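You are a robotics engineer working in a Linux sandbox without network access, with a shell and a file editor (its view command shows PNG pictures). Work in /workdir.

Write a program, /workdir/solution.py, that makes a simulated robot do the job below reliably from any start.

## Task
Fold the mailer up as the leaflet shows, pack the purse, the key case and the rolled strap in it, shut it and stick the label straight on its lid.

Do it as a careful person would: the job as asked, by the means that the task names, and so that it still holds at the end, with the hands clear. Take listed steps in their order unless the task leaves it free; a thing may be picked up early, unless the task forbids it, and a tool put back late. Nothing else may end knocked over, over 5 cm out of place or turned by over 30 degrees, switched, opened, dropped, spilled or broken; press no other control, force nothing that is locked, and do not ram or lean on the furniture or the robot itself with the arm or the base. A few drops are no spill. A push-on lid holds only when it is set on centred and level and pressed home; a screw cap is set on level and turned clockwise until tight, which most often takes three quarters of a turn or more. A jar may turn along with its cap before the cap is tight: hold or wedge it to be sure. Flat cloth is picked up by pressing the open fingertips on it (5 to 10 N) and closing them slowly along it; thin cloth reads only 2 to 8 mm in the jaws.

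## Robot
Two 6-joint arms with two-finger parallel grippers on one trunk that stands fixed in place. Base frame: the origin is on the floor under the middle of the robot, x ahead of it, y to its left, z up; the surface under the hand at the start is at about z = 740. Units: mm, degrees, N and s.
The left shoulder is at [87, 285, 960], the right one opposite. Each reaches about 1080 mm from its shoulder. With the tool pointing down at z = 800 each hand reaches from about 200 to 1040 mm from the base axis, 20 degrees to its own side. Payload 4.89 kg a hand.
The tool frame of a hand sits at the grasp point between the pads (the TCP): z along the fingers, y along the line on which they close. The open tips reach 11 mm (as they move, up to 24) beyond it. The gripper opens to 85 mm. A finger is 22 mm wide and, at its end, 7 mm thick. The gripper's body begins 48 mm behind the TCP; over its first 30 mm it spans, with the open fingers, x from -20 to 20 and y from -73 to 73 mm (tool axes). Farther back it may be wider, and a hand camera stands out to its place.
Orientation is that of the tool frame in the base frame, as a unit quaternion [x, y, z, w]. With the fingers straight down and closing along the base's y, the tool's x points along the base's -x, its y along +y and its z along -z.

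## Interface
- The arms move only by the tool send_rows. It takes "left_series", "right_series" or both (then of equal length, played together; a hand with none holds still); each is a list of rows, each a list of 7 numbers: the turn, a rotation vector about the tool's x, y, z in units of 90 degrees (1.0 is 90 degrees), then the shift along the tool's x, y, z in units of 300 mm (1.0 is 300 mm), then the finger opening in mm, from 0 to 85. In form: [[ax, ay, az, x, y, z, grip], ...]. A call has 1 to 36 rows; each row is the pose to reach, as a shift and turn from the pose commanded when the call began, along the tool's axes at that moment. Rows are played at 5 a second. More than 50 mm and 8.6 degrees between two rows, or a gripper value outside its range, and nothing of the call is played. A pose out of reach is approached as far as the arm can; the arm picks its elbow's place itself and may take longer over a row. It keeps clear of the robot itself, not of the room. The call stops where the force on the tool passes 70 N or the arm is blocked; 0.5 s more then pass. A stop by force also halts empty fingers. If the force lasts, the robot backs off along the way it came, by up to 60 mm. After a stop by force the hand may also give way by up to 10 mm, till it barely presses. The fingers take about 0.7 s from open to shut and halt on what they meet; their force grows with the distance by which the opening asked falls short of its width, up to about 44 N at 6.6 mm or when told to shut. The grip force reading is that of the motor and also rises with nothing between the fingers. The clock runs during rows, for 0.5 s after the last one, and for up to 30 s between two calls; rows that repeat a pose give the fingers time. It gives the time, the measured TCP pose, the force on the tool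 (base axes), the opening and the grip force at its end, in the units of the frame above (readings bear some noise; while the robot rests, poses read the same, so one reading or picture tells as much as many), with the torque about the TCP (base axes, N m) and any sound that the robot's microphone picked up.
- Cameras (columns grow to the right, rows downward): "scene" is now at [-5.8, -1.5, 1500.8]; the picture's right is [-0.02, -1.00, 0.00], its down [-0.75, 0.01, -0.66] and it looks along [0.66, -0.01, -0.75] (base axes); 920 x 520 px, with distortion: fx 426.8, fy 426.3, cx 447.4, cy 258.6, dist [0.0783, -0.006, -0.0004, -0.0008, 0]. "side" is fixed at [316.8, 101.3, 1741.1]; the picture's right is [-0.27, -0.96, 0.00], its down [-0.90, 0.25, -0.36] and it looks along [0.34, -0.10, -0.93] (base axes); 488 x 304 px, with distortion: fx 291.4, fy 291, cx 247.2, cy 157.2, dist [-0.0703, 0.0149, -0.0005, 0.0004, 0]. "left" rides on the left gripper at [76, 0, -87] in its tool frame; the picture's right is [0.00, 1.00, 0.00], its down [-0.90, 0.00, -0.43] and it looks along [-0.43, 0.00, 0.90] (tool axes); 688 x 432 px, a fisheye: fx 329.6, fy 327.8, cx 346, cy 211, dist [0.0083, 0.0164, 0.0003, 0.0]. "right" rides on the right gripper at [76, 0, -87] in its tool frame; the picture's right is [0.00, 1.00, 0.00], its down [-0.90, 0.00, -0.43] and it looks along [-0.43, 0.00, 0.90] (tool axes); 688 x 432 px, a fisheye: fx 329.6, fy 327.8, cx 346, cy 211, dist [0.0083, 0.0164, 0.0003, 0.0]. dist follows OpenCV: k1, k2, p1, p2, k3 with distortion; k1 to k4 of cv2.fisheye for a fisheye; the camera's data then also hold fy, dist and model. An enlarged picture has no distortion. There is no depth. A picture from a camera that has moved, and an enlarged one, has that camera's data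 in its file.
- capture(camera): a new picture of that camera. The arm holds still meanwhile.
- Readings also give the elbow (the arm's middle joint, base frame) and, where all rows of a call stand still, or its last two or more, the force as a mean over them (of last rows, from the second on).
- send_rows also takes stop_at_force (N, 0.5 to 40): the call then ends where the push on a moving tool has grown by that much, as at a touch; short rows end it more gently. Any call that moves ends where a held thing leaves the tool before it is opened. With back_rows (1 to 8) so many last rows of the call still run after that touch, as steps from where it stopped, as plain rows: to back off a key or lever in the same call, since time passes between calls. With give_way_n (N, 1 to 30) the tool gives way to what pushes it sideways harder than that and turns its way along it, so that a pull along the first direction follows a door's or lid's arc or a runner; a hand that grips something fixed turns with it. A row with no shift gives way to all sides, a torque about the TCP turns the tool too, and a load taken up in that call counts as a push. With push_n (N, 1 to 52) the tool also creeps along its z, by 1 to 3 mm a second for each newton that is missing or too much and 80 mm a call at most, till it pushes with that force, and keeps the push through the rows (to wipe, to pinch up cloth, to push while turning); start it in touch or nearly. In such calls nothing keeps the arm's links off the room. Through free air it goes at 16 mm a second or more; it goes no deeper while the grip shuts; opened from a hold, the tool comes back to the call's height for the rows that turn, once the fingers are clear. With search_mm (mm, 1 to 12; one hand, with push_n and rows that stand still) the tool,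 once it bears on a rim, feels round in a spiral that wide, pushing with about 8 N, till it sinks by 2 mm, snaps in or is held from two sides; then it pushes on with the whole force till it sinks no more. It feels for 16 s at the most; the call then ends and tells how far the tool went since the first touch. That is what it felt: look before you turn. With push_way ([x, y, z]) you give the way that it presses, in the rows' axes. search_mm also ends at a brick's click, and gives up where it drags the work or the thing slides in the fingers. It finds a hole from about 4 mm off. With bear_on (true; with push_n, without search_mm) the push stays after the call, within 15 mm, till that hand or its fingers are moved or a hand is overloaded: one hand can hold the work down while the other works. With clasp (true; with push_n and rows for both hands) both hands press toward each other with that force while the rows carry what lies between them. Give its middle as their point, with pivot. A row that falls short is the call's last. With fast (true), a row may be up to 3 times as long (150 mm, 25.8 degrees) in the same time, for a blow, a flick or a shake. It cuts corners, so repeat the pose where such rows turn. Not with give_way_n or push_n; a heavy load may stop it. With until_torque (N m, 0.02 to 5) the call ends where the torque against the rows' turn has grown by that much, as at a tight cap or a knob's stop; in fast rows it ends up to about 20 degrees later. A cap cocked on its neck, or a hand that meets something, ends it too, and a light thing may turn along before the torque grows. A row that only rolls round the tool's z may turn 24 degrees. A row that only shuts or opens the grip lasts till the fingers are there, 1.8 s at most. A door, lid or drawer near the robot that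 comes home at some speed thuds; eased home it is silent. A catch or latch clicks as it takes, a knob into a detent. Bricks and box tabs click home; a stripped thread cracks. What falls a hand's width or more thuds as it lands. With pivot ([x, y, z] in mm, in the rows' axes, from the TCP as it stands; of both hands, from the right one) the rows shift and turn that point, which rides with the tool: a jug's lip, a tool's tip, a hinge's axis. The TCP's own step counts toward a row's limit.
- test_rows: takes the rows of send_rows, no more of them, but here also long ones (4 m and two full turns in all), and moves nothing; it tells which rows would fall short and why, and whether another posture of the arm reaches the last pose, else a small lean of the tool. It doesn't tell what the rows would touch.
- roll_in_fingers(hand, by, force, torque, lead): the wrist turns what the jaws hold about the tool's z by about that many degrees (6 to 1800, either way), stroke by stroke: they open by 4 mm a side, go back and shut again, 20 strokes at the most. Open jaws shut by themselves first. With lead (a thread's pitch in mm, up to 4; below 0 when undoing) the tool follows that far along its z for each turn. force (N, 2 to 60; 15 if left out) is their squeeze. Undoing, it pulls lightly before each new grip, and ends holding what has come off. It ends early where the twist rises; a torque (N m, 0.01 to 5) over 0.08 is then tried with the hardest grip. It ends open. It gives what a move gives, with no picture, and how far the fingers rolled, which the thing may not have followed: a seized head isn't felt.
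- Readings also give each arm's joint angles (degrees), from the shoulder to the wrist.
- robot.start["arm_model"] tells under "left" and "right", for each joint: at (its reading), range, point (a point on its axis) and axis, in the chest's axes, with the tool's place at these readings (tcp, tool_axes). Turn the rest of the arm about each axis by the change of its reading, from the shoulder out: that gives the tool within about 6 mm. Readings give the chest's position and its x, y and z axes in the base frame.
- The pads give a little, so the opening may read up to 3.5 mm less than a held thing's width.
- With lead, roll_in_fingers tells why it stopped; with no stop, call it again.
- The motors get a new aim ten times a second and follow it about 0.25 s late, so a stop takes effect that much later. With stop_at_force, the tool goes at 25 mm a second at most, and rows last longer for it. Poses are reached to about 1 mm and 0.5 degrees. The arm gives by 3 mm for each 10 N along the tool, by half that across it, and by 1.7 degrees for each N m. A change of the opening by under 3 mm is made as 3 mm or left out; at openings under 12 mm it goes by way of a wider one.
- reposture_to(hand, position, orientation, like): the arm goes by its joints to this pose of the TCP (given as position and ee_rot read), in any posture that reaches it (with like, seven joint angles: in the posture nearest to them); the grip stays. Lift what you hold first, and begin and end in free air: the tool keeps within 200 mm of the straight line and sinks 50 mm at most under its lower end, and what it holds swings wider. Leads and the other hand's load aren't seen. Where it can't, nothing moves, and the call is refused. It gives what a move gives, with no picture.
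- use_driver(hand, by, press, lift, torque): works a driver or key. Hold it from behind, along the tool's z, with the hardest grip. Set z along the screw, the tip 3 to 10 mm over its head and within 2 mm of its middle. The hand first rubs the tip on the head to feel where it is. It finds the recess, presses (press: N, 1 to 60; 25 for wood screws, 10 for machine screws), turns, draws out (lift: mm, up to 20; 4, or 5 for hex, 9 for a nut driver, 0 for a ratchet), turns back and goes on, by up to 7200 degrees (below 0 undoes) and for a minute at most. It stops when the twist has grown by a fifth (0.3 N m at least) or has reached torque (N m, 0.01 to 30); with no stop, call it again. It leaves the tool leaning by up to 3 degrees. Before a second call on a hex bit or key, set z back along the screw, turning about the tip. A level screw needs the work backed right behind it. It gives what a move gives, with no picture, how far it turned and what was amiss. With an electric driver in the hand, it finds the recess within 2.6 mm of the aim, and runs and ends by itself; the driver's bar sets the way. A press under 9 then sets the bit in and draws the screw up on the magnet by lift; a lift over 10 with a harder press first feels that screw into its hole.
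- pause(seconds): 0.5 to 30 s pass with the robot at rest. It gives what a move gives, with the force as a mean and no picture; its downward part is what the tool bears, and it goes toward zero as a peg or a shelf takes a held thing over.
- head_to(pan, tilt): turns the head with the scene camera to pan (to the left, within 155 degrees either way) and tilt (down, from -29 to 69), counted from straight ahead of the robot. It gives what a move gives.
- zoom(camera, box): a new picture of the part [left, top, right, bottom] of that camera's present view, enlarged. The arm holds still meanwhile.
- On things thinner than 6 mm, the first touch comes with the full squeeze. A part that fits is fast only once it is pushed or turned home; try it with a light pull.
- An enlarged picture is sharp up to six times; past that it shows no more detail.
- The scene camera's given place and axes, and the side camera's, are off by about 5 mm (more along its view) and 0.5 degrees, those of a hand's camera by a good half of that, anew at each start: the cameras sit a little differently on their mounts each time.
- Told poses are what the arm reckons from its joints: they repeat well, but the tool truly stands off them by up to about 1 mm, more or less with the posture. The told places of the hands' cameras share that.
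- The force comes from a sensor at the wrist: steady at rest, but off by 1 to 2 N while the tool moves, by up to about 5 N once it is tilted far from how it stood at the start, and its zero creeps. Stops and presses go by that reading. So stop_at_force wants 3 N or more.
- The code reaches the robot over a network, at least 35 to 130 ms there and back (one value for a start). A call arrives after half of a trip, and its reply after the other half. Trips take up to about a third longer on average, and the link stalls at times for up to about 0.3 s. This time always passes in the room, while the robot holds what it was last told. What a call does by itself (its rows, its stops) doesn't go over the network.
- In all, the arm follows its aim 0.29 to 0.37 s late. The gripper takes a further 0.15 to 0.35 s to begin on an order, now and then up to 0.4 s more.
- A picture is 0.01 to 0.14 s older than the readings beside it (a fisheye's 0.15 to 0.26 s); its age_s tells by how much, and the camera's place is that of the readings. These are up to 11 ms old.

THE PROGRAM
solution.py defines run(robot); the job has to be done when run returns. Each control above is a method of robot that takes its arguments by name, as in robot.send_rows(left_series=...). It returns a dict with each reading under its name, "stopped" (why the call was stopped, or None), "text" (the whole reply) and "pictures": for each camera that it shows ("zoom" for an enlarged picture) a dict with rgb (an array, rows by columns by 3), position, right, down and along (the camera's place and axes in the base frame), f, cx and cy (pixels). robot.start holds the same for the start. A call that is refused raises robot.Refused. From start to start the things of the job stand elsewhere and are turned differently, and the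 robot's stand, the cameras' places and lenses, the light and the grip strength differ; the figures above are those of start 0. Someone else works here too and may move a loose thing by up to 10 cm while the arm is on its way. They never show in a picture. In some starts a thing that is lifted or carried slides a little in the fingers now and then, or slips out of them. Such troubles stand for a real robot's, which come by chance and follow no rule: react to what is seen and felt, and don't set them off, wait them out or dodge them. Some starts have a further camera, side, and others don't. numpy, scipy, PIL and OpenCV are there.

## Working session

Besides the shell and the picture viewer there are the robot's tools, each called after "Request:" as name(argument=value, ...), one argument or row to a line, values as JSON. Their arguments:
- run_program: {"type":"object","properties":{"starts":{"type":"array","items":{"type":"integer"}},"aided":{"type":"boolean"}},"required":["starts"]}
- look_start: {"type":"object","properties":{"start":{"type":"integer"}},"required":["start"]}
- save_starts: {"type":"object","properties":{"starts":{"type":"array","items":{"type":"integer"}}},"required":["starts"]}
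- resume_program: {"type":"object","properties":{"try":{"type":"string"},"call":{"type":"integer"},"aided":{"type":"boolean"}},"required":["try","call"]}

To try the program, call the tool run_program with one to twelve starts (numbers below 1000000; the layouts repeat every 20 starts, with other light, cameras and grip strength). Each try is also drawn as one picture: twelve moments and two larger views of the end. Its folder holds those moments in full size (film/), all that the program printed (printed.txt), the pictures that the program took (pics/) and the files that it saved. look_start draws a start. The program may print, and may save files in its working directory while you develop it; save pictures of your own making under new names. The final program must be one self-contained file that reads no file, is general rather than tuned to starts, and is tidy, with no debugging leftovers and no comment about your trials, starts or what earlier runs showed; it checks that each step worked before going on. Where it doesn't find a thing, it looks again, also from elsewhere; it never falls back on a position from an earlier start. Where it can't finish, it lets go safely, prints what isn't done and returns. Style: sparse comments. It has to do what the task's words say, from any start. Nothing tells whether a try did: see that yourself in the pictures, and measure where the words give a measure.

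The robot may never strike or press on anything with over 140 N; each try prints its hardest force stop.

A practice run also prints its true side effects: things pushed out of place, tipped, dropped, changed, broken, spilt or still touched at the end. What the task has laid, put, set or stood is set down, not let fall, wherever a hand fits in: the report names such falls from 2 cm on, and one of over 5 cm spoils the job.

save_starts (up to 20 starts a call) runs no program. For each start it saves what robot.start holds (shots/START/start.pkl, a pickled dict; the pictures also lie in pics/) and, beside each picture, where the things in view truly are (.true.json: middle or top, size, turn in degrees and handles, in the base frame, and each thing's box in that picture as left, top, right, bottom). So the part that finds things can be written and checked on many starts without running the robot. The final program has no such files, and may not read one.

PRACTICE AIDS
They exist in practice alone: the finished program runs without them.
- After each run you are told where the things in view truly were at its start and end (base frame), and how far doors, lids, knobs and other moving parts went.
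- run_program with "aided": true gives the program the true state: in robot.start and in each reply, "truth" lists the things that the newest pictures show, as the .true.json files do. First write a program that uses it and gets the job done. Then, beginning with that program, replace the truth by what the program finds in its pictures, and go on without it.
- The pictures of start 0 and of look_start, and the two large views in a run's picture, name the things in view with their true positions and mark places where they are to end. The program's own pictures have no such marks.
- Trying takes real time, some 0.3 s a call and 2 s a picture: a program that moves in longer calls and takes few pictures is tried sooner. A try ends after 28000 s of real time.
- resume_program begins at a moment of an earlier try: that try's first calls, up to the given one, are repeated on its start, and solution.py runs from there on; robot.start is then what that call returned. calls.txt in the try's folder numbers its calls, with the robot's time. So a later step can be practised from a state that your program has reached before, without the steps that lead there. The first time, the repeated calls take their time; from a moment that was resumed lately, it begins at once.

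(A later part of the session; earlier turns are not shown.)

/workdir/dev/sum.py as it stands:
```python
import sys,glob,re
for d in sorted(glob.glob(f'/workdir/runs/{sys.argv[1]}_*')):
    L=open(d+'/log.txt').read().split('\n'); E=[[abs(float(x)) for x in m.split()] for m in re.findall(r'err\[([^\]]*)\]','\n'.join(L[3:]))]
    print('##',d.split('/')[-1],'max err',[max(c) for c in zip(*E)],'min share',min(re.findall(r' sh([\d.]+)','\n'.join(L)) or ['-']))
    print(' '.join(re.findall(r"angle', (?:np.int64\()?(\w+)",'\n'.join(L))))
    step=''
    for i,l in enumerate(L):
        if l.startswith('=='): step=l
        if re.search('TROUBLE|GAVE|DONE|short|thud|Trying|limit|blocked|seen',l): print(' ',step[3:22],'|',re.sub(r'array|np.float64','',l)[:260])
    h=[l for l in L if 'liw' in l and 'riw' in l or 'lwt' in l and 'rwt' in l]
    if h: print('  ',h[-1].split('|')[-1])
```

Request:
run_program(
  starts=[8,1,12,16],
  aided=true,
)

```text
start 8: the program ran to its end; ended at 591 s after 244 calls; force stops 0; side effects: none; picture: runs/061_start8/film.png
truly, at the start (base frame, mm): mailer middle [672.0, -120.0, 741.0], turned -95.0 degrees; purse middle [753.0, 269.0, 758.0], turned -90.0 degrees; mailer inside top [676.0, -120.0, 743.0], turned -95.0 degrees; key case middle [837.0, 260.0, 758.0], turned -101.0 degrees; rolled strap middle [922.0, 252.0, 759.0], turned 84.0 degrees; label middle [773.0, -428.0, 815.0], turned -102.0 degrees; order board middle [837.0, 260.0, 744.0], turned -96.0 degrees; mailer right front ear middle [583.0, -226.0, 741.0], turned to -0.0 degrees (shut 90.0, open 0.0); mailer front wall middle [591.0, -112.0, 741.0], turned to -0.0 degrees (shut 90.0, open 0.0); mailer right outer wall middle [662.0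, -240.0, 741.0], turned to -0.0 degrees (shut 90.0, open 0.0); mailer right wall top middle [659.0, -271.0, 741.0], turned to 0.0 degrees (shut 90.0, open 0.0); mailer right inner wall middle [656.0, -301.0, 741.0], turned to 0.0 degrees (shut 90.0, open 0.0); mailer left inner wall middle [688.0, 62.0, 741.0], turned to 0.0 degrees (shut 90.0, open 0.0); mailer left front ear middle [602.0, 1.0, 741.0], turned to -0.0 degrees (shut 90.0, open 0.0); mailer right back ear middle [742.0, -240.0, 741.0], turned to 0.0 degrees (shut 90.0, open 0.0); flannel middle [946.0, 445.0, 761.0], its own corners [[967.0, 434.0, 741.0], [871.0, 467.0, 741.0], [1002.0, 372.0, 769.0], [1076.0, 388.0, 745.0]], 25% lying open
truly, at the end (base frame, mm): mailer middle [654.0, 6.0, 741.0], turned -89.0 degrees; purse middle [637.0, 45.0, 752.0], turned -178.0 degrees; mailer inside top [658.0, 6.0, 743.0], turned -89.0 degrees; key case middle [687.0, 7.0, 752.0], turned -89.0 degrees; rolled strap middle [644.0, -29.0, 753.0], turned 81.0 degrees; label middle [663.0, -12.0, 796.0], turned -87.0 degrees; label feeder middle [832.0, -440.0, 777.0], turned -102.0 degrees; mailer left wall top middle [652.0, 96.0, 796.0], turned to 92.7 degrees (shut 90.0, open 0.0)
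truly, parts that move: mailer right front ear turns from 90 (shut) to 0 (open) degrees: -0 at the start, -20.6 to 90 on the way, 89.5 at the end; mailer front wall turns from 90 (shut) to 0 (open) degrees: -0 at the start, -0 to 143.6 on the way, 89.4 at the end; mailer right outer wall turns from 90 (shut) to 0 (open) degrees: -0 at the start, -0 to 90.4 on the way, 89.5 at the end; mailer right wall top turns from 90 (shut) to 0 (open) degrees: 0 at the start, 0 to 94.9 on the way, 93.4 at the end; mailer right inner wall turns from 90 (shut) to 0 (open) degrees: 0 at the start, 0 to 111.4 on the way, 85.9 at the end; mailer left inner wall turns from 90 (shut) to 0 (open) degrees: 0 at the start, 0 to 109.8 on the way, 86.5 at the end; mailer left front ear turns from 90 (shut) to 0 (open) degrees: -0 at the start, -20.6 to 90 on the way, 89.5 at the end; mailer right back ear turns from 90 (shut) to 0 (open) degrees: 0 at the start, -27.8 to 90 on the way, 89.5 at the end

start 1: the program ran to its end; ended at 618 s after 261 calls; force stops 0; side effects: none; picture: runs/061_start1/film.png
truly, at the start (base frame, mm): mailer middle [743.0, 129.0, 741.0], turned -54.0 degrees; purse middle [686.0, 429.0, 758.0], turned -70.0 degrees; mailer inside top [746.0, 131.0, 743.0], turned -54.0 degrees; key case middle [769.0, 449.0, 758.0], turned -81.0 degrees; rolled strap middle [851.0, 470.0, 759.0], turned 104.0 degrees; label middle [788.0, -222.0, 815.0], turned -101.0 degrees; mailer right front ear middle [744.0, -10.0, 741.0], turned to -0.0 degrees (shut 90.0, open 0.0); mailer front wall middle [677.0, 81.0, 741.0], turned to 0.0 degrees (shut 90.0, open 0.0); mailer right wall top middle [831.0, 5.0, 741.0], turned to 0.0 degrees (shut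 90.0, open 0.0); mailer right outer wall middle [813.0, 30.0, 741.0], turned to -0.0 degrees (shut 90.0, open 0.0); label feeder middle [847.0, -234.0, 777.0], turned -101.0 degrees; mailer right inner wall middle [849.0, -20.0, 741.0], turned to 0.0 degrees (shut 90.0, open 0.0); order board middle [769.0, 449.0, 744.0], turned -76.0 degrees; mailer left inner wall middle [637.0, 277.0, 741.0], turned to 0.0 degrees (shut 90.0, open 0.0); mailer left wall top middle [654.0, 252.0, 741.0], turned to 0.0 degrees (shut 90.0, open 0.0); mailer left back ear middle [742.0, 268.0, 741.0], turned to 0.0 degrees (shut 90.0, open 0.0)
truly, at the end (base frame, mm): mailer middle [653.0, 27.0, 741.0], turned -89.0 degrees; purse middle [638.0, 65.0, 752.0], turned 1.0 degrees; mailer inside top [657.0, 27.0, 743.0], turned -89.0 degrees; key case middle [686.0, 28.0, 752.0], turned -88.0 degrees; rolled strap middle [645.0, -6.0, 753.0], turned 106.0 degrees; label middle [658.0, 7.0, 796.0], turned -88.0 degrees; order board middle [769.0, 449.0, 744.0], turned -76.0 degrees; mailer left wall top middle [651.0, 117.0, 796.0], turned to 93.1 degrees (shut 90.0, open 0.0); mailer left front ear middle [620.0, 116.0, 768.0], turned to 89.5 degrees (shut 90.0, open 0.0); mailer left outer wall middle [651.0, 120.0, 769.0], turned to 89.5 degrees (shut 90.0, open 0.0); mailer left inner wall middle [651.0, 113.0, 769.0], turned to 86.1 degrees (shut 90.0, open 0.0); mailer left lid wing middle [652.0, 108.0, 774.0], turned to 93.7 degrees (shut 90.0, open 0.0)
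truly, parts that move: mailer right front ear turns from 90 (shut) to 0 (open) degrees: -0 at the start, -20.6 to 90 on the way, 89.5 at the end; mailer front wall turns from 90 (shut) to 0 (open) degrees: 0 at the start, 0 to 143.6 on the way, 89.4 at the end; mailer right wall top turns from 90 (shut) to 0 (open) degrees: 0 at the start, 0 to 93.9 on the way, 92.2 at the end; mailer right outer wall turns from 90 (shut) to 0 (open) degrees: -0 at the start, -0 to 90.4 on the way, 89.5 at the end; mailer right inner wall turns from 90 (shut) to 0 (open) degrees: 0 at the start, -0.1 to 109.8 on the way, 87 at the end; mailer left inner wall turns from 90 (shut) to 0 (open) degrees: 0 at the start, 0 to 109.1 on the way, 86.1 at the end; mailer left wall top turns from 90 (shut) to 0 (open) degrees: 0 at the start, -0.6 to 94.8 on the way, 93.1 at the end; mailer left back ear turns from 90 (shut) to 0 (open) degrees: 0 at the start, -34.7 to 90 on the way, 89.5 at the end

start 12: the program ran to its end; ended at 583 s after 252 calls; force stops 0; side effects: none; picture: runs/061_start12/film.png
truly, at the start (base frame, mm): mailer middle [482.0, -22.0, 741.0], turned -84.0 degrees; purse middle [493.0, 284.0, 758.0], turned -75.0 degrees; mailer inside top [486.0, -21.0, 743.0], turned -84.0 degrees; key case middle [578.0, 297.0, 758.0], turned -86.0 degrees; rolled strap middle [662.0, 309.0, 759.0], turned 99.0 degrees; label middle [510.0, -365.0, 815.0], turned -90.0 degrees; order board middle [578.0, 297.0, 744.0], turned -81.0 degrees; label feeder middle [570.0, -365.0, 777.0], turned -90.0 degrees; mailer right back ear middle [573.0, -127.0, 741.0], turned to 0.0 degrees (shut 90.0, open 0.0); mailer right inner wall middle [500.0, -203.0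, 741.0], turned to 0.0 degrees (shut 90.0, open 0.0); mailer right wall top middle [497.0, -173.0, 741.0], turned to 0.0 degrees (shut 90.0, open 0.0); mailer right lid wing middle [654.0, -107.0, 741.0], turned to 0.0 degrees (shut 90.0, open 0.0); mailer right outer wall middle [494.0, -142.0, 741.0], turned to -0.0 degrees (shut 90.0, open 0.0); flannel middle [746.0, 495.0, 761.0], its own corners [[767.0, 484.0, 741.0], [671.0, 517.0, 741.0], [802.0, 422.0, 769.0], [876.0, 438.0, 745.0]], 25% lying open; mailer right front ear middle [414.0, -143.0, 741.0], turned to -0.0 degrees (shut 90.0, open 0.0); mailer back wall middle [563.0, -14.0, 741.0], turned to -0.0 degrees (shut 90.0, open 0.0)
truly, at the end (base frame, mm): mailer middle [495.0, 5.0, 741.0], turned -89.0 degrees; purse middle [483.0, 46.0, 752.0], turned 1.0 degrees; mailer inside top [499.0, 5.0, 743.0], turned -89.0 degrees; key case middle [529.0, 8.0, 752.0], turned -89.0 degrees; rolled strap middle [487.0, -29.0, 753.0], turned 101.0 degrees; label middle [499.0, -14.0, 796.0], turned -88.0 degrees; label feeder middle [570.0, -365.0, 777.0], turned -90.0 degrees; order board middle [578.0, 297.0, 744.0], turned -81.0 degrees; flannel middle [746.0, 495.0, 761.0], its own corners [[767.0, 484.0, 741.0], [671.0, 517.0, 741.0], [802.0, 422.0, 769.0], [876.0, 438.0, 745.0]], 25% lying open; mailer left wall top middle [494.0, 95.0, 796.0], turned to 92.8 degrees (shut 90.0, open 0.0); mailer right wall top middle [497.0, -85.0, 796.0], turned to 92.3 degrees (shut 90.0, open 0.0); mailer left outer wall middle [494.0, 99.0, 769.0], turned to 89.5 degrees (shut 90.0, open 0.0); mailer left back ear middle [524.0, 96.0, 767.0], turned to 89.5 degrees (shut 90.0, open 0.0)
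truly, parts that move: mailer right back ear turns from 90 (shut) to 0 (open) degrees: 0 at the start, -36.9 to 90.8 on the way, 89.5 at the end; mailer right inner wall turns from 90 (shut) to 0 (open) degrees: 0 at the start, 0 to 110.5 on the way, 87 at the end; mailer right wall top turns from 90 (shut) to 0 (open) degrees: 0 at the start, 0 to 94.1 on the way, 92.3 at the end; mailer right lid wing turns from 90 (shut) to 0 (open) degrees: 0 at the start, 0 to 161.9 on the way, 93.7 at the end; mailer right outer wall turns from 90 (shut) to 0 (open) degrees: -0 at the start, -0 to 90.5 on the way, 89.5 at the end; mailer right front ear turns from 90 (shut) to 0 (open) degrees: -0 at the start, -25 to 91.4 on the way, 89.5 at the end; mailer back wall turns from 90 (shut) to 0 (open) degrees: -0 at the start, -0 to 150.3 on the way, 91 at the end; mailer left inner wall turns from 90 (shut) to 0 (open) degrees: 0 at the start, 0 to 108.1 on the way, 86.5 at the end

start 16: the program ran to its end; ended at 590 s after 251 calls; force stops 0; side effects: none; picture: runs/061_start16/film.png
truly, at the start (base frame, mm): mailer middle [500.0, -76.0, 741.0], turned -103.0 degrees; purse middle [466.0, 251.0, 758.0], turned -67.0 degrees; mailer inside top [504.0, -77.0, 743.0], turned -103.0 degrees; key case middle [547.0, 275.0, 758.0], turned -78.0 degrees; rolled strap middle [628.0, 300.0, 759.0], turned 107.0 degrees; label middle [593.0, -388.0, 815.0], turned -91.0 degrees; mailer right back ear middle [552.0, -205.0, 741.0], turned to 0.0 degrees (shut 90.0, open 0.0); mailer right lid wing middle [635.0, -212.0, 741.0], turned to 0.0 degrees (shut 90.0, open 0.0); order board middle [547.0, 275.0, 744.0], turned -73.0 degrees; mailer back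 wall middle [580.0, -94.0, 741.0], turned to -0.0 degrees (shut 90.0, open 0.0); mailer lid middle [657.0, -113.0, 741.0], turned to -0.0 degrees (shut 90.0, open 0.0); mailer right outer wall middle [472.0, -193.0, 741.0], turned to -0.0 degrees (shut 90.0, open 0.0); mailer right wall top middle [465.0, -223.0, 741.0], turned to 0.0 degrees (shut 90.0, open 0.0); mailer right inner wall middle [458.0, -253.0, 741.0], turned to 0.0 degrees (shut 90.0, open 0.0); mailer tuck flap middle [732.0, -130.0, 741.0], turned to -0.0 degrees (shut 90.0, open 0.0); label feeder middle [653.0, -389.0, 777.0], turned -91.0 degrees
truly, at the end (base frame, mm): mailer middle [503.0, 10.0, 741.0], turned -87.0 degrees; purse middle [487.0, 49.0, 752.0], turned 3.0 degrees; mailer inside top [507.0, 10.0, 743.0], turned -87.0 degrees; key case middle [536.0, 13.0, 752.0], turned -87.0 degrees; rolled strap middle [484.0, -26.0, 753.0], turned 109.0 degrees; label middle [509.0, -8.0, 796.0], turned -85.0 degrees; label feeder middle [653.0, -389.0, 777.0], turned -91.0 degrees; order board middle [547.0, 275.0, 744.0], turned -73.0 degrees; flannel middle [746.0, 495.0, 761.0], its own corners [[767.0, 484.0, 741.0], [671.0, 517.0, 741.0], [802.0, 422.0, 769.0], [876.0, 438.0, 745.0]], 25% lying open; mailer left wall top middle [498.0, 100.0, 796.0], turned to 93.3 degrees (shut 90.0, open 0.0); mailer right wall top middle [508.0, -80.0, 796.0], turned to 92.4 degrees (shut 90.0, open 0.0); mailer left outer wall middle [498.0, 104.0, 769.0], turned to 89.5 degrees (shut 90.0, open 0.0); mailer left back ear middle [528.0, 102.0, 767.0], turned to 89.5 degrees (shut 90.0, open 0.0); mailer left inner wall middle [498.0, 96.0, 769.0], turned to 85.9 degrees (shut 90.0, open 0.0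); mailer left lid wing middle [499.0, 91.0, 774.0], turned to 92.7 degrees (shut 90.0, open 0.0)
truly, parts that move: mailer right back ear turns from 90 (shut) to 0 (open) degrees: 0 at the start, -27.8 to 90 on the way, 89.5 at the end; mailer right lid wing turns from 90 (shut) to 0 (open) degrees: 0 at the start, 0 to 161.9 on the way, 93.6 at the end; mailer back wall turns from 90 (shut) to 0 (open) degrees: -0 at the start, -0 to 148.1 on the way, 91 at the end; mailer lid turns from 90 (shut) to 0 (open) degrees: -0 at the start, -4.3 to 91.5 on the way, 91.5 at the end; mailer right outer wall turns from 90 (shut) to 0 (open) degrees: -0 at the start, -0 to 90.4 on the way, 89.5 at the end; mailer right wall top turns from 90 (shut) to 0 (open) degrees: 0 at the start, 0 to 93.9 on the way, 92.4 at the end; mailer right inner wall turns from 90 (shut) to 0 (open) degrees: 0 at the start, 0 to 110.6 on the way, 86.9 at the end; mailer tuck flap turns from 90 (shut) to 0 (open) degrees: -0 at the start, -0 to 107 on the way, 88 at the end
```

```bash
cd /workdir; python3 dev/sum.py 061
```

```text
## 061_start1 max err [1.6, 1.6, 0.6] min share 0.52
86 84 84 82 84 42 96 96 90
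  14 pack the purse c |   end ('seen', ((([-36. , -14.8,   0. ]), (-90.17678037534559)), (0.7105263157894737)))
  15 pack the key cas |   end ('seen', ((([ 0.8, 32.1,  0. ]), (0.2619777337345113)), (0.6953125)))
  16 pack the rolled  |   end ('seen', ((([ 33.9, -15.1,   0. ]), (-94.09954578287322)), (0.6160714285714286)))
  21 stick on the lab | DONE 617.5
    lfe=90 liw=86 llw=94 low=90 lwt=93 rfe=90 riw=87 rlw=95 row=90 rwt=92
## 061_start12 max err [2.0, 1.9, 0.6] min share 0.50
86 86 84 82 86 42 94 94 90
  14 pack the purse c |   end ('seen', ((([-38.7, -12.1,   0. ]), (-89.77991308267784)), (0.7105263157894737)))
  15 pack the key cas |   end ('seen', ((([-0.9, 33.8,  0. ]), (0.4173609965364449)), (0.6171875)))
  16 pack the rolled  |   end ('seen', ((([ 33.9, -14.9,   0. ]), (-83.58947097957024)), (0.6106194690265486)))
  21 stick on the lab |     #214 > right hand would fall short: row 1, 2, 3, 4, 5, 6 (row 1: the arm would meet the robot's body; short by 70.0 mm and 16.0 degrees; no clear posture reaches the last pose from here; it does with the tool turned by [-6.0, -11.0, -9.0
  21 stick on the lab |     #215 > right hand would fall short: row 1, 2, 3, 4, 5, 6 (row 1: the arm would meet the robot's body; short by 69.0 mm and 18.0 degrees; another posture of the arm reaches the last pose)
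  21 stick on the lab |     #216 > right hand would fall short: row 1, 2, 3, 4, 5, 6 (row 1: the arm would meet the robot's body; short by 72.0 mm and 19.0 degrees; another posture of the arm reaches the last pose)
  21 stick on the lab | DONE 582.8
    lbe=90 low=90 lwt=93 rwt=92
## 061_start16 max err [2.0, 1.7, 0.7] min share 0.44
86 84 86 84 86 44 94 94 90
  14 pack the purse c |   end ('seen', ((([-37.2, -12.9,   0. ]), (-90.290338216942)), (0.7348484848484849)))
  15 pack the key cas |   end ('seen', ((([ 0.3, 32.1,  0. ]), (0.7523815811024406)), (0.4765625)))
  16 pack the rolled  |   end ('seen', ((([ 33.9, -15.9,   0. ]), (-85.9262338960219)), (0.631578947368421)))
  21 stick on the lab | DONE 590.3
    lbe=90 liw=86 llw=93 low=90 lwt=93 rwt=92
## 061_start8 max err [1.0, 1.3, 0.6] min share 0.59
86 84 84 82 86 42 96 96 90
  14 pack the purse c |   end ('seen', ((([-37.4, -17.2,   0. ]), (-88.88667524709138)), (0.7168141592920354)))
  15 pack the key cas |   end ('seen', ((([ 0.2, 31.4,  0. ]), (0.8028013354509653)), (0.625)))
  16 pack the rolled  |   end ('seen', ((([ 34.5, -15.3,   0. ]), (-106.37495532359975)), (0.6339285714285714)))
  21 stick on the lab | DONE 591.3
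    lwt=93 rwt=94
```

```bash
cd /workdir && ls -la . src dev && wc -l src/*.py && cat src/a_base.py src/b_model.py src/c_rig.py
```

```text
.:
total 112
drwxr-xr-x  9 agent agent  4096 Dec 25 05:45 .
drwxr-xr-x 22 root  root   4096 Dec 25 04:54 ..
drwxr-xr-x  2 agent agent  4096 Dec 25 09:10 __pycache__
drwxr-xr-x  2 agent agent  4096 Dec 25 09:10 dev
drwxr-xr-x  2 agent agent  4096 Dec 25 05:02 pics
drwxr-xr-x 78 agent agent  4096 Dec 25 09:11 runs
drwxr-xr-x 22 agent agent  4096 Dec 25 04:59 shots
-rw-r--r--  1 agent agent 62067 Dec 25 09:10 solution.py
drwxr-xr-x  2 agent agent  4096 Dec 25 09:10 src
drwxr-xr-x  3 agent agent  4096 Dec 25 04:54 start0
-rw-r--r--  1 agent agent   713 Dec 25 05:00 truthsum.py

dev:
total 264
drwxr-xr-x 2 agent agent  4096 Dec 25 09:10 .
drwxr-xr-x 9 agent agent  4096 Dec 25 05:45 ..
-rw-r--r-- 1 agent agent  1382 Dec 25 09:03 arm.py
-rw-r--r-- 1 agent agent  2800 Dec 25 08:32 b_model_old.py
-rw-r--r-- 1 agent agent  3149 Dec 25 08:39 cal.pkl
-rw-r--r-- 1 agent agent  1129 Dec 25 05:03 cam.py
-rw-r--r-- 1 agent agent  2821 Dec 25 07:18 clear.py
-rw-r--r-- 1 agent agent  4579 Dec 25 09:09 devkit.py
-rw-r--r-- 1 agent agent  2678 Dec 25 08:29 devkit_old.py
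-rw-r--r-- 1 agent agent  1104 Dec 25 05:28 e1.py
-rw-r--r-- 1 agent agent   507 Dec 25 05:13 e2.py
-rw-r--r-- 1 agent agent   933 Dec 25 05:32 e3.py
-rw-r--r-- 1 agent agent  2753 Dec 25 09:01 env.py
-rw-r--r-- 1 agent agent 80411 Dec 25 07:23 layouts.json
-rw-r--r-- 1 agent agent  2018 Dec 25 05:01 lib0.py
-rw-r--r-- 1 agent agent  5673 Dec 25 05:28 lib1.py
-rw-r--r-- 1 agent agent  2359 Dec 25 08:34 m.py
-rw-r--r-- 1 agent agent  1108 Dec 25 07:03 m_fold.py
-rw-r--r-- 1 agent agent   982 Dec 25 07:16 m_fold2.py
-rwxr-xr-x 1 agent agent   558 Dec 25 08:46 mk.sh
-rw-r--r-- 1 agent agent   474 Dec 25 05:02 mont.py
-rw-r--r-- 1 agent agent  3868 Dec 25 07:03 s1.py
-rw-r--r-- 1 agent agent  4289 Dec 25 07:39 s2.py
-rw-r--r-- 1 agent agent  1375 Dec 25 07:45 s3.py
-rw-r--r-- 1 agent agent  3824 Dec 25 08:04 s4.py
-rw-r--r-- 1 agent agent  2848 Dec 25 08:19 s5.py
-rwxr-xr-x 1 agent agent   230 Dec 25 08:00 show.sh
-rw-r--r-- 1 agent agent   783 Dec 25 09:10 sum.py
-rw-r--r-- 1 agent agent  1128 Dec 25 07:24 t1.py
-rw-r--r-- 1 agent agent   458 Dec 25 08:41 t10.py
-rw-r--r-- 1 agent agent  2280 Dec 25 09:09 t11.py
-rw-r--r-- 1 agent agent   431 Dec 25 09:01 t12.py
-rw-r--r-- 1 agent agent  1291 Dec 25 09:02 t13.py
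-rw-r--r-- 1 agent agent   758 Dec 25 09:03 t14.py
-rw-r--r-- 1 agent agent   751 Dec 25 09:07 t15.py
-rw-r--r-- 1 agent agent  1021 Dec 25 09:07 t16.py
-rw-r--r-- 1 agent agent  1715 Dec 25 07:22 t2.py
-rw-r--r-- 1 agent agent   798 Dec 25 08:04 t3.py
-rw-r--r-- 1 agent agent  1040 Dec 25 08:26 t4.py
-rw-r--r-- 1 agent agent  1136 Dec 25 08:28 t5.py
-rw-r--r-- 1 agent agent   864 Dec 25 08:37 t6.py
-rw-r--r-- 1 agent agent   648 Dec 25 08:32 t7.py
-rw-r--r-- 1 agent agent  1558 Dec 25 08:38 t8.py
-rw-r--r-- 1 agent agent  1144 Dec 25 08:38 t9.py

src:
total 76
drwxr-xr-x 2 agent agent  4096 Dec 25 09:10 .
drwxr-xr-x 9 agent agent  4096 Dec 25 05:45 ..
-rw-r--r-- 1 agent agent  2171 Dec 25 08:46 a_base.py
-rw-r--r-- 1 agent agent  2957 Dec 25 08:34 b_model.py
-rw-r--r-- 1 agent agent  5839 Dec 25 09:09 c_rig.py
-rw-r--r-- 1 agent agent 10704 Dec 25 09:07 d_view.py
-rw-r--r-- 1 agent agent  4512 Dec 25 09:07 e_eyes.py
-rw-r--r-- 1 agent agent  6733 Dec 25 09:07 f_ways.py
-rw-r--r-- 1 agent agent 24562 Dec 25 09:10 g_job.py
   64 src/a_base.py
   64 src/b_model.py
  123 src/c_rig.py
  221 src/d_view.py
   89 src/e_eyes.py
  148 src/f_ways.py
  497 src/g_job.py
 1206 total
"""Fold a roll-end mailer, pack it, shut it and label it with two arms.

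Work is planned in the mailer's frame: u to the right, v toward the lid, w up from the table.
"""
import copy
import re
from collections import namedtuple

import cv2
import numpy as np
from scipy.spatial.transform import Rotation

HANDS = ("left", "right")
HAND = {-1: "left", 1: "right"}
SIDE = {-1: "left", 1: "right"}
UP = np.array([0.0, 0.0, 1.0])
TABLE = 740.0


class Trouble(Exception):
    pass


def unit(v):
    v = np.asarray(v, float)
    return v / np.linalg.norm(v)


def turn(axis, degrees):
    return cv2.Rodrigues(unit(axis) * np.radians(degrees))[0]


def wrap(degrees, period=360.0):
    return (degrees + period / 2) % period - period / 2


def stance(roll=0.0, lean_u=0.0, lean_v=0.0):
    """Tool orientation: fingers down, camera toward -v, rolled about w, the wrist then leant along u and v."""
    down = turn(UP, roll) @ np.array([[0.0, -1.0, 0.0], [-1.0, 0.0, 0.0], [0.0, 0.0, -1.0]])
    return Rotation.from_rotvec(np.radians([-lean_v, lean_u, 0.0])).as_matrix() @ down


def tip_reach(grip):
    """How far the fingertips stand beyond the TCP."""
    return np.sqrt(57.5 ** 2 - (37 - (85.4 - grip) / 2) ** 2) - 33


def finger_points(grip, side):
    """Points on one finger and its links, in tool axes from the middle between the tips."""
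    depths = np.r_[0, 0.7, 1.5, 3, 5, 6, 7:95:1.5]
    outer = np.interp(depths, [0, 6, 7, 39, 49, 94], [grip / 2 + 6.5, grip / 2 + 6.5, grip / 2 + 13, grip / 2 + 13,
                                                      30 + 0.42 * grip, 62 + 0.13 * grip])
    wide = np.interp(depths, [0, 0.7, 1.5, 3, 5, 39, 44, 69, 94], [6, 8.5, 9.6, 10.6, 11, 11, 13, 19, 28])
    return np.array([[x * w, side * (grip / 2 + y * (o - grip / 2)), -d]
                     for d, o, w in zip(depths, outer, wide) for x in (-1, 0, 1) for y in (0, 0.5, 1)])


def inside(outline, points):
    """Which points lie in a convex outline."""
    edges = np.roll(outline, -1, 0) - outline
    rel = points[:, None, :] - outline
    cross = edges[:, 0] * rel[..., 1] - edges[:, 1] * rel[..., 0]
    return (cross >= 0).all(1) | (cross <= 0).all(1)


# ---------------------------------------------------------------- the mailer

CARD = 3.0


def mirrored(half):
    return half + [(-u, v) for u, v in half[::-1]]


def build_net():
    """name: (parent, a point of the crease, direction away from the crease, outline), all as the blank lies flat."""
    net = {
        "floor": (None, (0, 0), (0, 1), mirrored([(93.3, -54), (93.3, 54)])),
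        "front": ("floor", (0, -54), (0, -1), mirrored([(89.9, -108.8), (89.9, -54)])),
        "back": ("floor", (0, 54), (0, 1), mirrored([(89.9, 54), (89.9, 109)])),
        "lid": ("back", (0, 109), (0, 1), mirrored([(82, 109), (82, 213.6)])),
        "tuck": ("lid", (0, 213.6), (0, 1), mirrored([(77.3, 213.6), (77.3, 241), (75.4, 249), (70.7, 255.6),
                                                      (63.8, 260.2), (55.4, 262.1)])),
    }
    ear = [(89.9, 57.4), (139.7, 57.4), (139.7, 90.6), (115, 104.7), (89.9, 106.8)]
    parts = {
        "front ear": ("front", 89.9, [(u, -v) for u, v in ear]),
        "back ear": ("back", 89.9, ear),
        "outer": ("floor", 93.3, [(93.3, -55), (148.2, -55), (148.2, 55), (93.3, 55)]),
        "top": ("{} outer", 148.2, [(148.2, -51.3), (155.1, -51.3), (155.1, 51.3), (148.2, 51.3)]),
        "inner": ("{} top", 155.1, [(155.1, -51.2), (208, -48.3), (208, 48.3), (155.1, 51.2)]),
        "wing": ("lid", 82, [(82, 111), (95.5, 115.7), (104.4, 122.3), (113.5, 132.4), (121, 143.4), (127.8, 156),
                             (127.8, 191), (82, 206.7)]),
    }
    for s, side in SIDE.items():
        for name, (parent, crease, outline) in parts.items():
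            net[f"{side} {name}"] = (parent.format(side), (s * crease, 0), (s, 0), [(s * u, v) for u, v in outline])
    return {k: (p, np.array([*o, 0.0]), np.array([*d, 0.0]), np.array(e, float)) for k, (p, o, d, e) in net.items()}


NET = build_net()


def panel_pose(name, folds):
    """Rotation and shift that take a panel's flat mid-plane into the mailer's frame."""
    parent, origin, away, _ = NET[name]
    if parent is None:
        return np.eye(3), UP * CARD / 2
    R, t = panel_pose(parent, folds)
    fold = turn(np.cross(away, UP), folds.get(name, 0.0))
    return R @ fold, t + R @ (origin - fold @ origin)


def on_panel(name, folds, u, v, off=0.0):
    R, t = panel_pose(name, folds)
    return R @ [u, v, off] + t


def touching(name, folds, at, R, grip=0.0, finger=0, gap=0.0, also=()):
    """Place of the tips at which the hand bears on a panel's outer face, with a tip (or both) over the flat point `at`."""
    cloud = np.vstack([finger_points(grip, s) for s in ((finger,) if finger else (-1, 1))])
    cloud = cloud[cloud[:, 2] > -40]
    tip = np.array([0, finger * (grip / 2 + 3.2), 0])
    P, t = panel_pose(name, folds)
    local = (cloud - tip) @ R.T @ P
    over = np.any([inside(NET[n][3], local[:, :2] + at) for n in (name, *also)], axis=0)
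    return P @ [*at, -CARD / 2 - gap - local[over, 2].max()] + t - R @ tip


# ---------------------------------------------------------------- moving the hands

class Rig:
    """Moves the fingertips along waypoints (place, orientation, opening) given in a frame on the table."""

    def __init__(self, robot):
        self.robot = robot
        self.reply = robot.start
        self.clicks = 0
        self.set_frame(0, 0, -90)
        self.aim = {h: self.measured(h) for h in HANDS}
        self.grip = {h: float(np.clip(robot.start[h + "_grip_width"], 0, 85)) for h in HANDS}

    def set_frame(self, x, y, yaw):
        self.place = np.array([x, y, yaw], float)
        self.origin, self.axes = np.array([x, y, TABLE]), turn(UP, yaw)

    def local(self, place):
        """Shift and turn from the frame to a place (x, y, yaw) on the table."""
        return self.axes.T @ np.r_[place[:2] - self.place[:2], 0], wrap(place[2] - self.place[2])

    def measured(self, hand):
        return (np.array(self.reply[hand + "_position"], float),
                Rotation.from_quat(self.reply[hand + "_ee_rot"]).as_matrix())

    def tip(self, hand, measured=False):
        p, R = self.measured(hand) if measured else self.aim[hand]
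        return self.axes.T @ (p + R[:, 2] * tip_reach(self.grip[hand]) - self.origin)

    def attitude(self, hand):
        return self.axes.T @ self.aim[hand][1]

    def force(self, hand):
        return self.axes.T @ np.array(self.reply[hand + "_force"])

    def width(self, hand):
        return self.reply[hand + "_grip_width"]

    def resync(self, hand, loaded=False):
        p, R = self.measured(hand)
        load = R.T @ np.array(self.reply[hand + "_force"])
        self.aim[hand] = (p - R @ (load * [0.15, 0.15, 0.3]) * loaded, R)

    def rows(self, hand, waypoints, step, swing):
        tip, R, grip = self.tip(hand), self.attitude(hand), self.grip[hand]
        out = []
        for point in waypoints:
            to, R1, grip1 = (*point, None, None)[:3]
            to = tip if to is None else np.asarray(to, float)
            R1 = R if R1 is None else R1
            grip1 = grip if grip1 is None else float(grip1)
            spin = Rotation.from_matrix(R.T @ R1).as_rotvec()
            span = np.linalg.norm(to - tip) + abs(tip_reach(grip1) - tip_reach(grip))
            n = max(1, int(np.ceil(max(span / step, np.degrees(np.linalg.norm(spin)) / swing) - 1e-6)))
            for f in np.arange(1, n + 1) / n:
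                Ri = self.axes @ R @ Rotation.from_rotvec(spin * f).as_matrix()
                g = grip + (grip1 - grip) * f
                out.append((self.origin + self.axes @ (tip + (to - tip) * f) - Ri[:, 2] * tip_reach(g), Ri, g))
            tip, R, grip = to, R1, grip1
        return out

    def series(self, hand, rows):
        p0, R0 = self.aim[hand]
        return [[*(Rotation.from_matrix(R0.T @ R).as_rotvec() / (np.pi / 2)).tolist(),
                 *(R0.T @ (p - p0) / 300).tolist(), float(g)] for p, R, g in rows]

    def move(self, paths, step=44.0, swing=8.3, carrying=False, **options):
        """paths: hand -> waypoints, played together. Returns why the move stopped early, if it did."""
        plans = {h: self.rows(h, w, step, swing) for h, w in paths.items()}
        count = max(map(len, plans.values()))
        for rows in plans.values():
            rows += [rows[-1]] * (count - len(rows))
        if "push_way" in options:
            options["push_way"] = (self.attitude(next(iter(plans))).T @ unit(options["push_way"])).tolist()
        done = 0
        while done < count:
            chunk = {h: rows[done:done + 36] for h, rows in plans.items()}
            self.note(self.robot.send_rows(**{h + "_series": self.series(h, r) for h, r in chunk.items()}, **options))
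            stopped, short = self.reply["stopped"], "out of reach" in self.reply["text"]
            for h, rows in chunk.items():
                self.aim[h], self.grip[h] = rows[-1][:2], rows[-1][2]
                if stopped or short or "push_n" in options:
                    self.resync(h, loaded="push_n" in options)
            if stopped and "held thing" in stopped and not carrying:
                # Fingertips that only bear on the card count as holding it: go on from where the hands are.
                row = int(re.search(r"row (\d+)", stopped).group(1))
                gaps = [max(np.linalg.norm(rows[i][0] - self.aim[h][0]) for h, rows in chunk.items())
                        for i in range(row)]
                done += max(1, row - 1 - int(np.argmin(gaps[::-1])))
            elif short or (stopped and "passed its limit" in stopped) or (stopped and "block" in stopped):
                raise Trouble(stopped or "a pose was out of reach")
            elif stopped:
                return stopped
            else:
                done += 36
        return None

    def note(self, reply):
        self.reply = {**self.reply, **reply}
        self.clicks += sum(line.count("click") for line in reply["text"].splitlines() if line.startswith("heard"))

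    def go(self, hand, *waypoints, **options):
        return self.move({hand: waypoints}, **options)

    def shift(self, hand, by, **options):
        return self.go(hand, (self.tip(hand) + by,), **options)

    def bear(self, hand, newtons, rows=6):
        self.go(hand, *[(None,)] * rows, push_n=newtons, push_way=-UP, bear_on=True)

    def press(self, hand, u, v, R, newtons, height=CARD):
        """Holds the card down with the shut fingers."""
        self.go(hand, ([u, v, height + 65], R, 0), ([u, v, height + 17],), ([u, v, height + 3],), (None,))
        self.bear(hand, newtons)

    def lift(self, hand, height):
        self.resync(hand)
        self.go(hand, (self.tip(hand) + UP * 15,), ([*self.tip(hand)[:2], height],), (None,), (None,))
        self.resync(hand)

    def wait(self, seconds):
        self.note(self.robot.pause(seconds=seconds))
```

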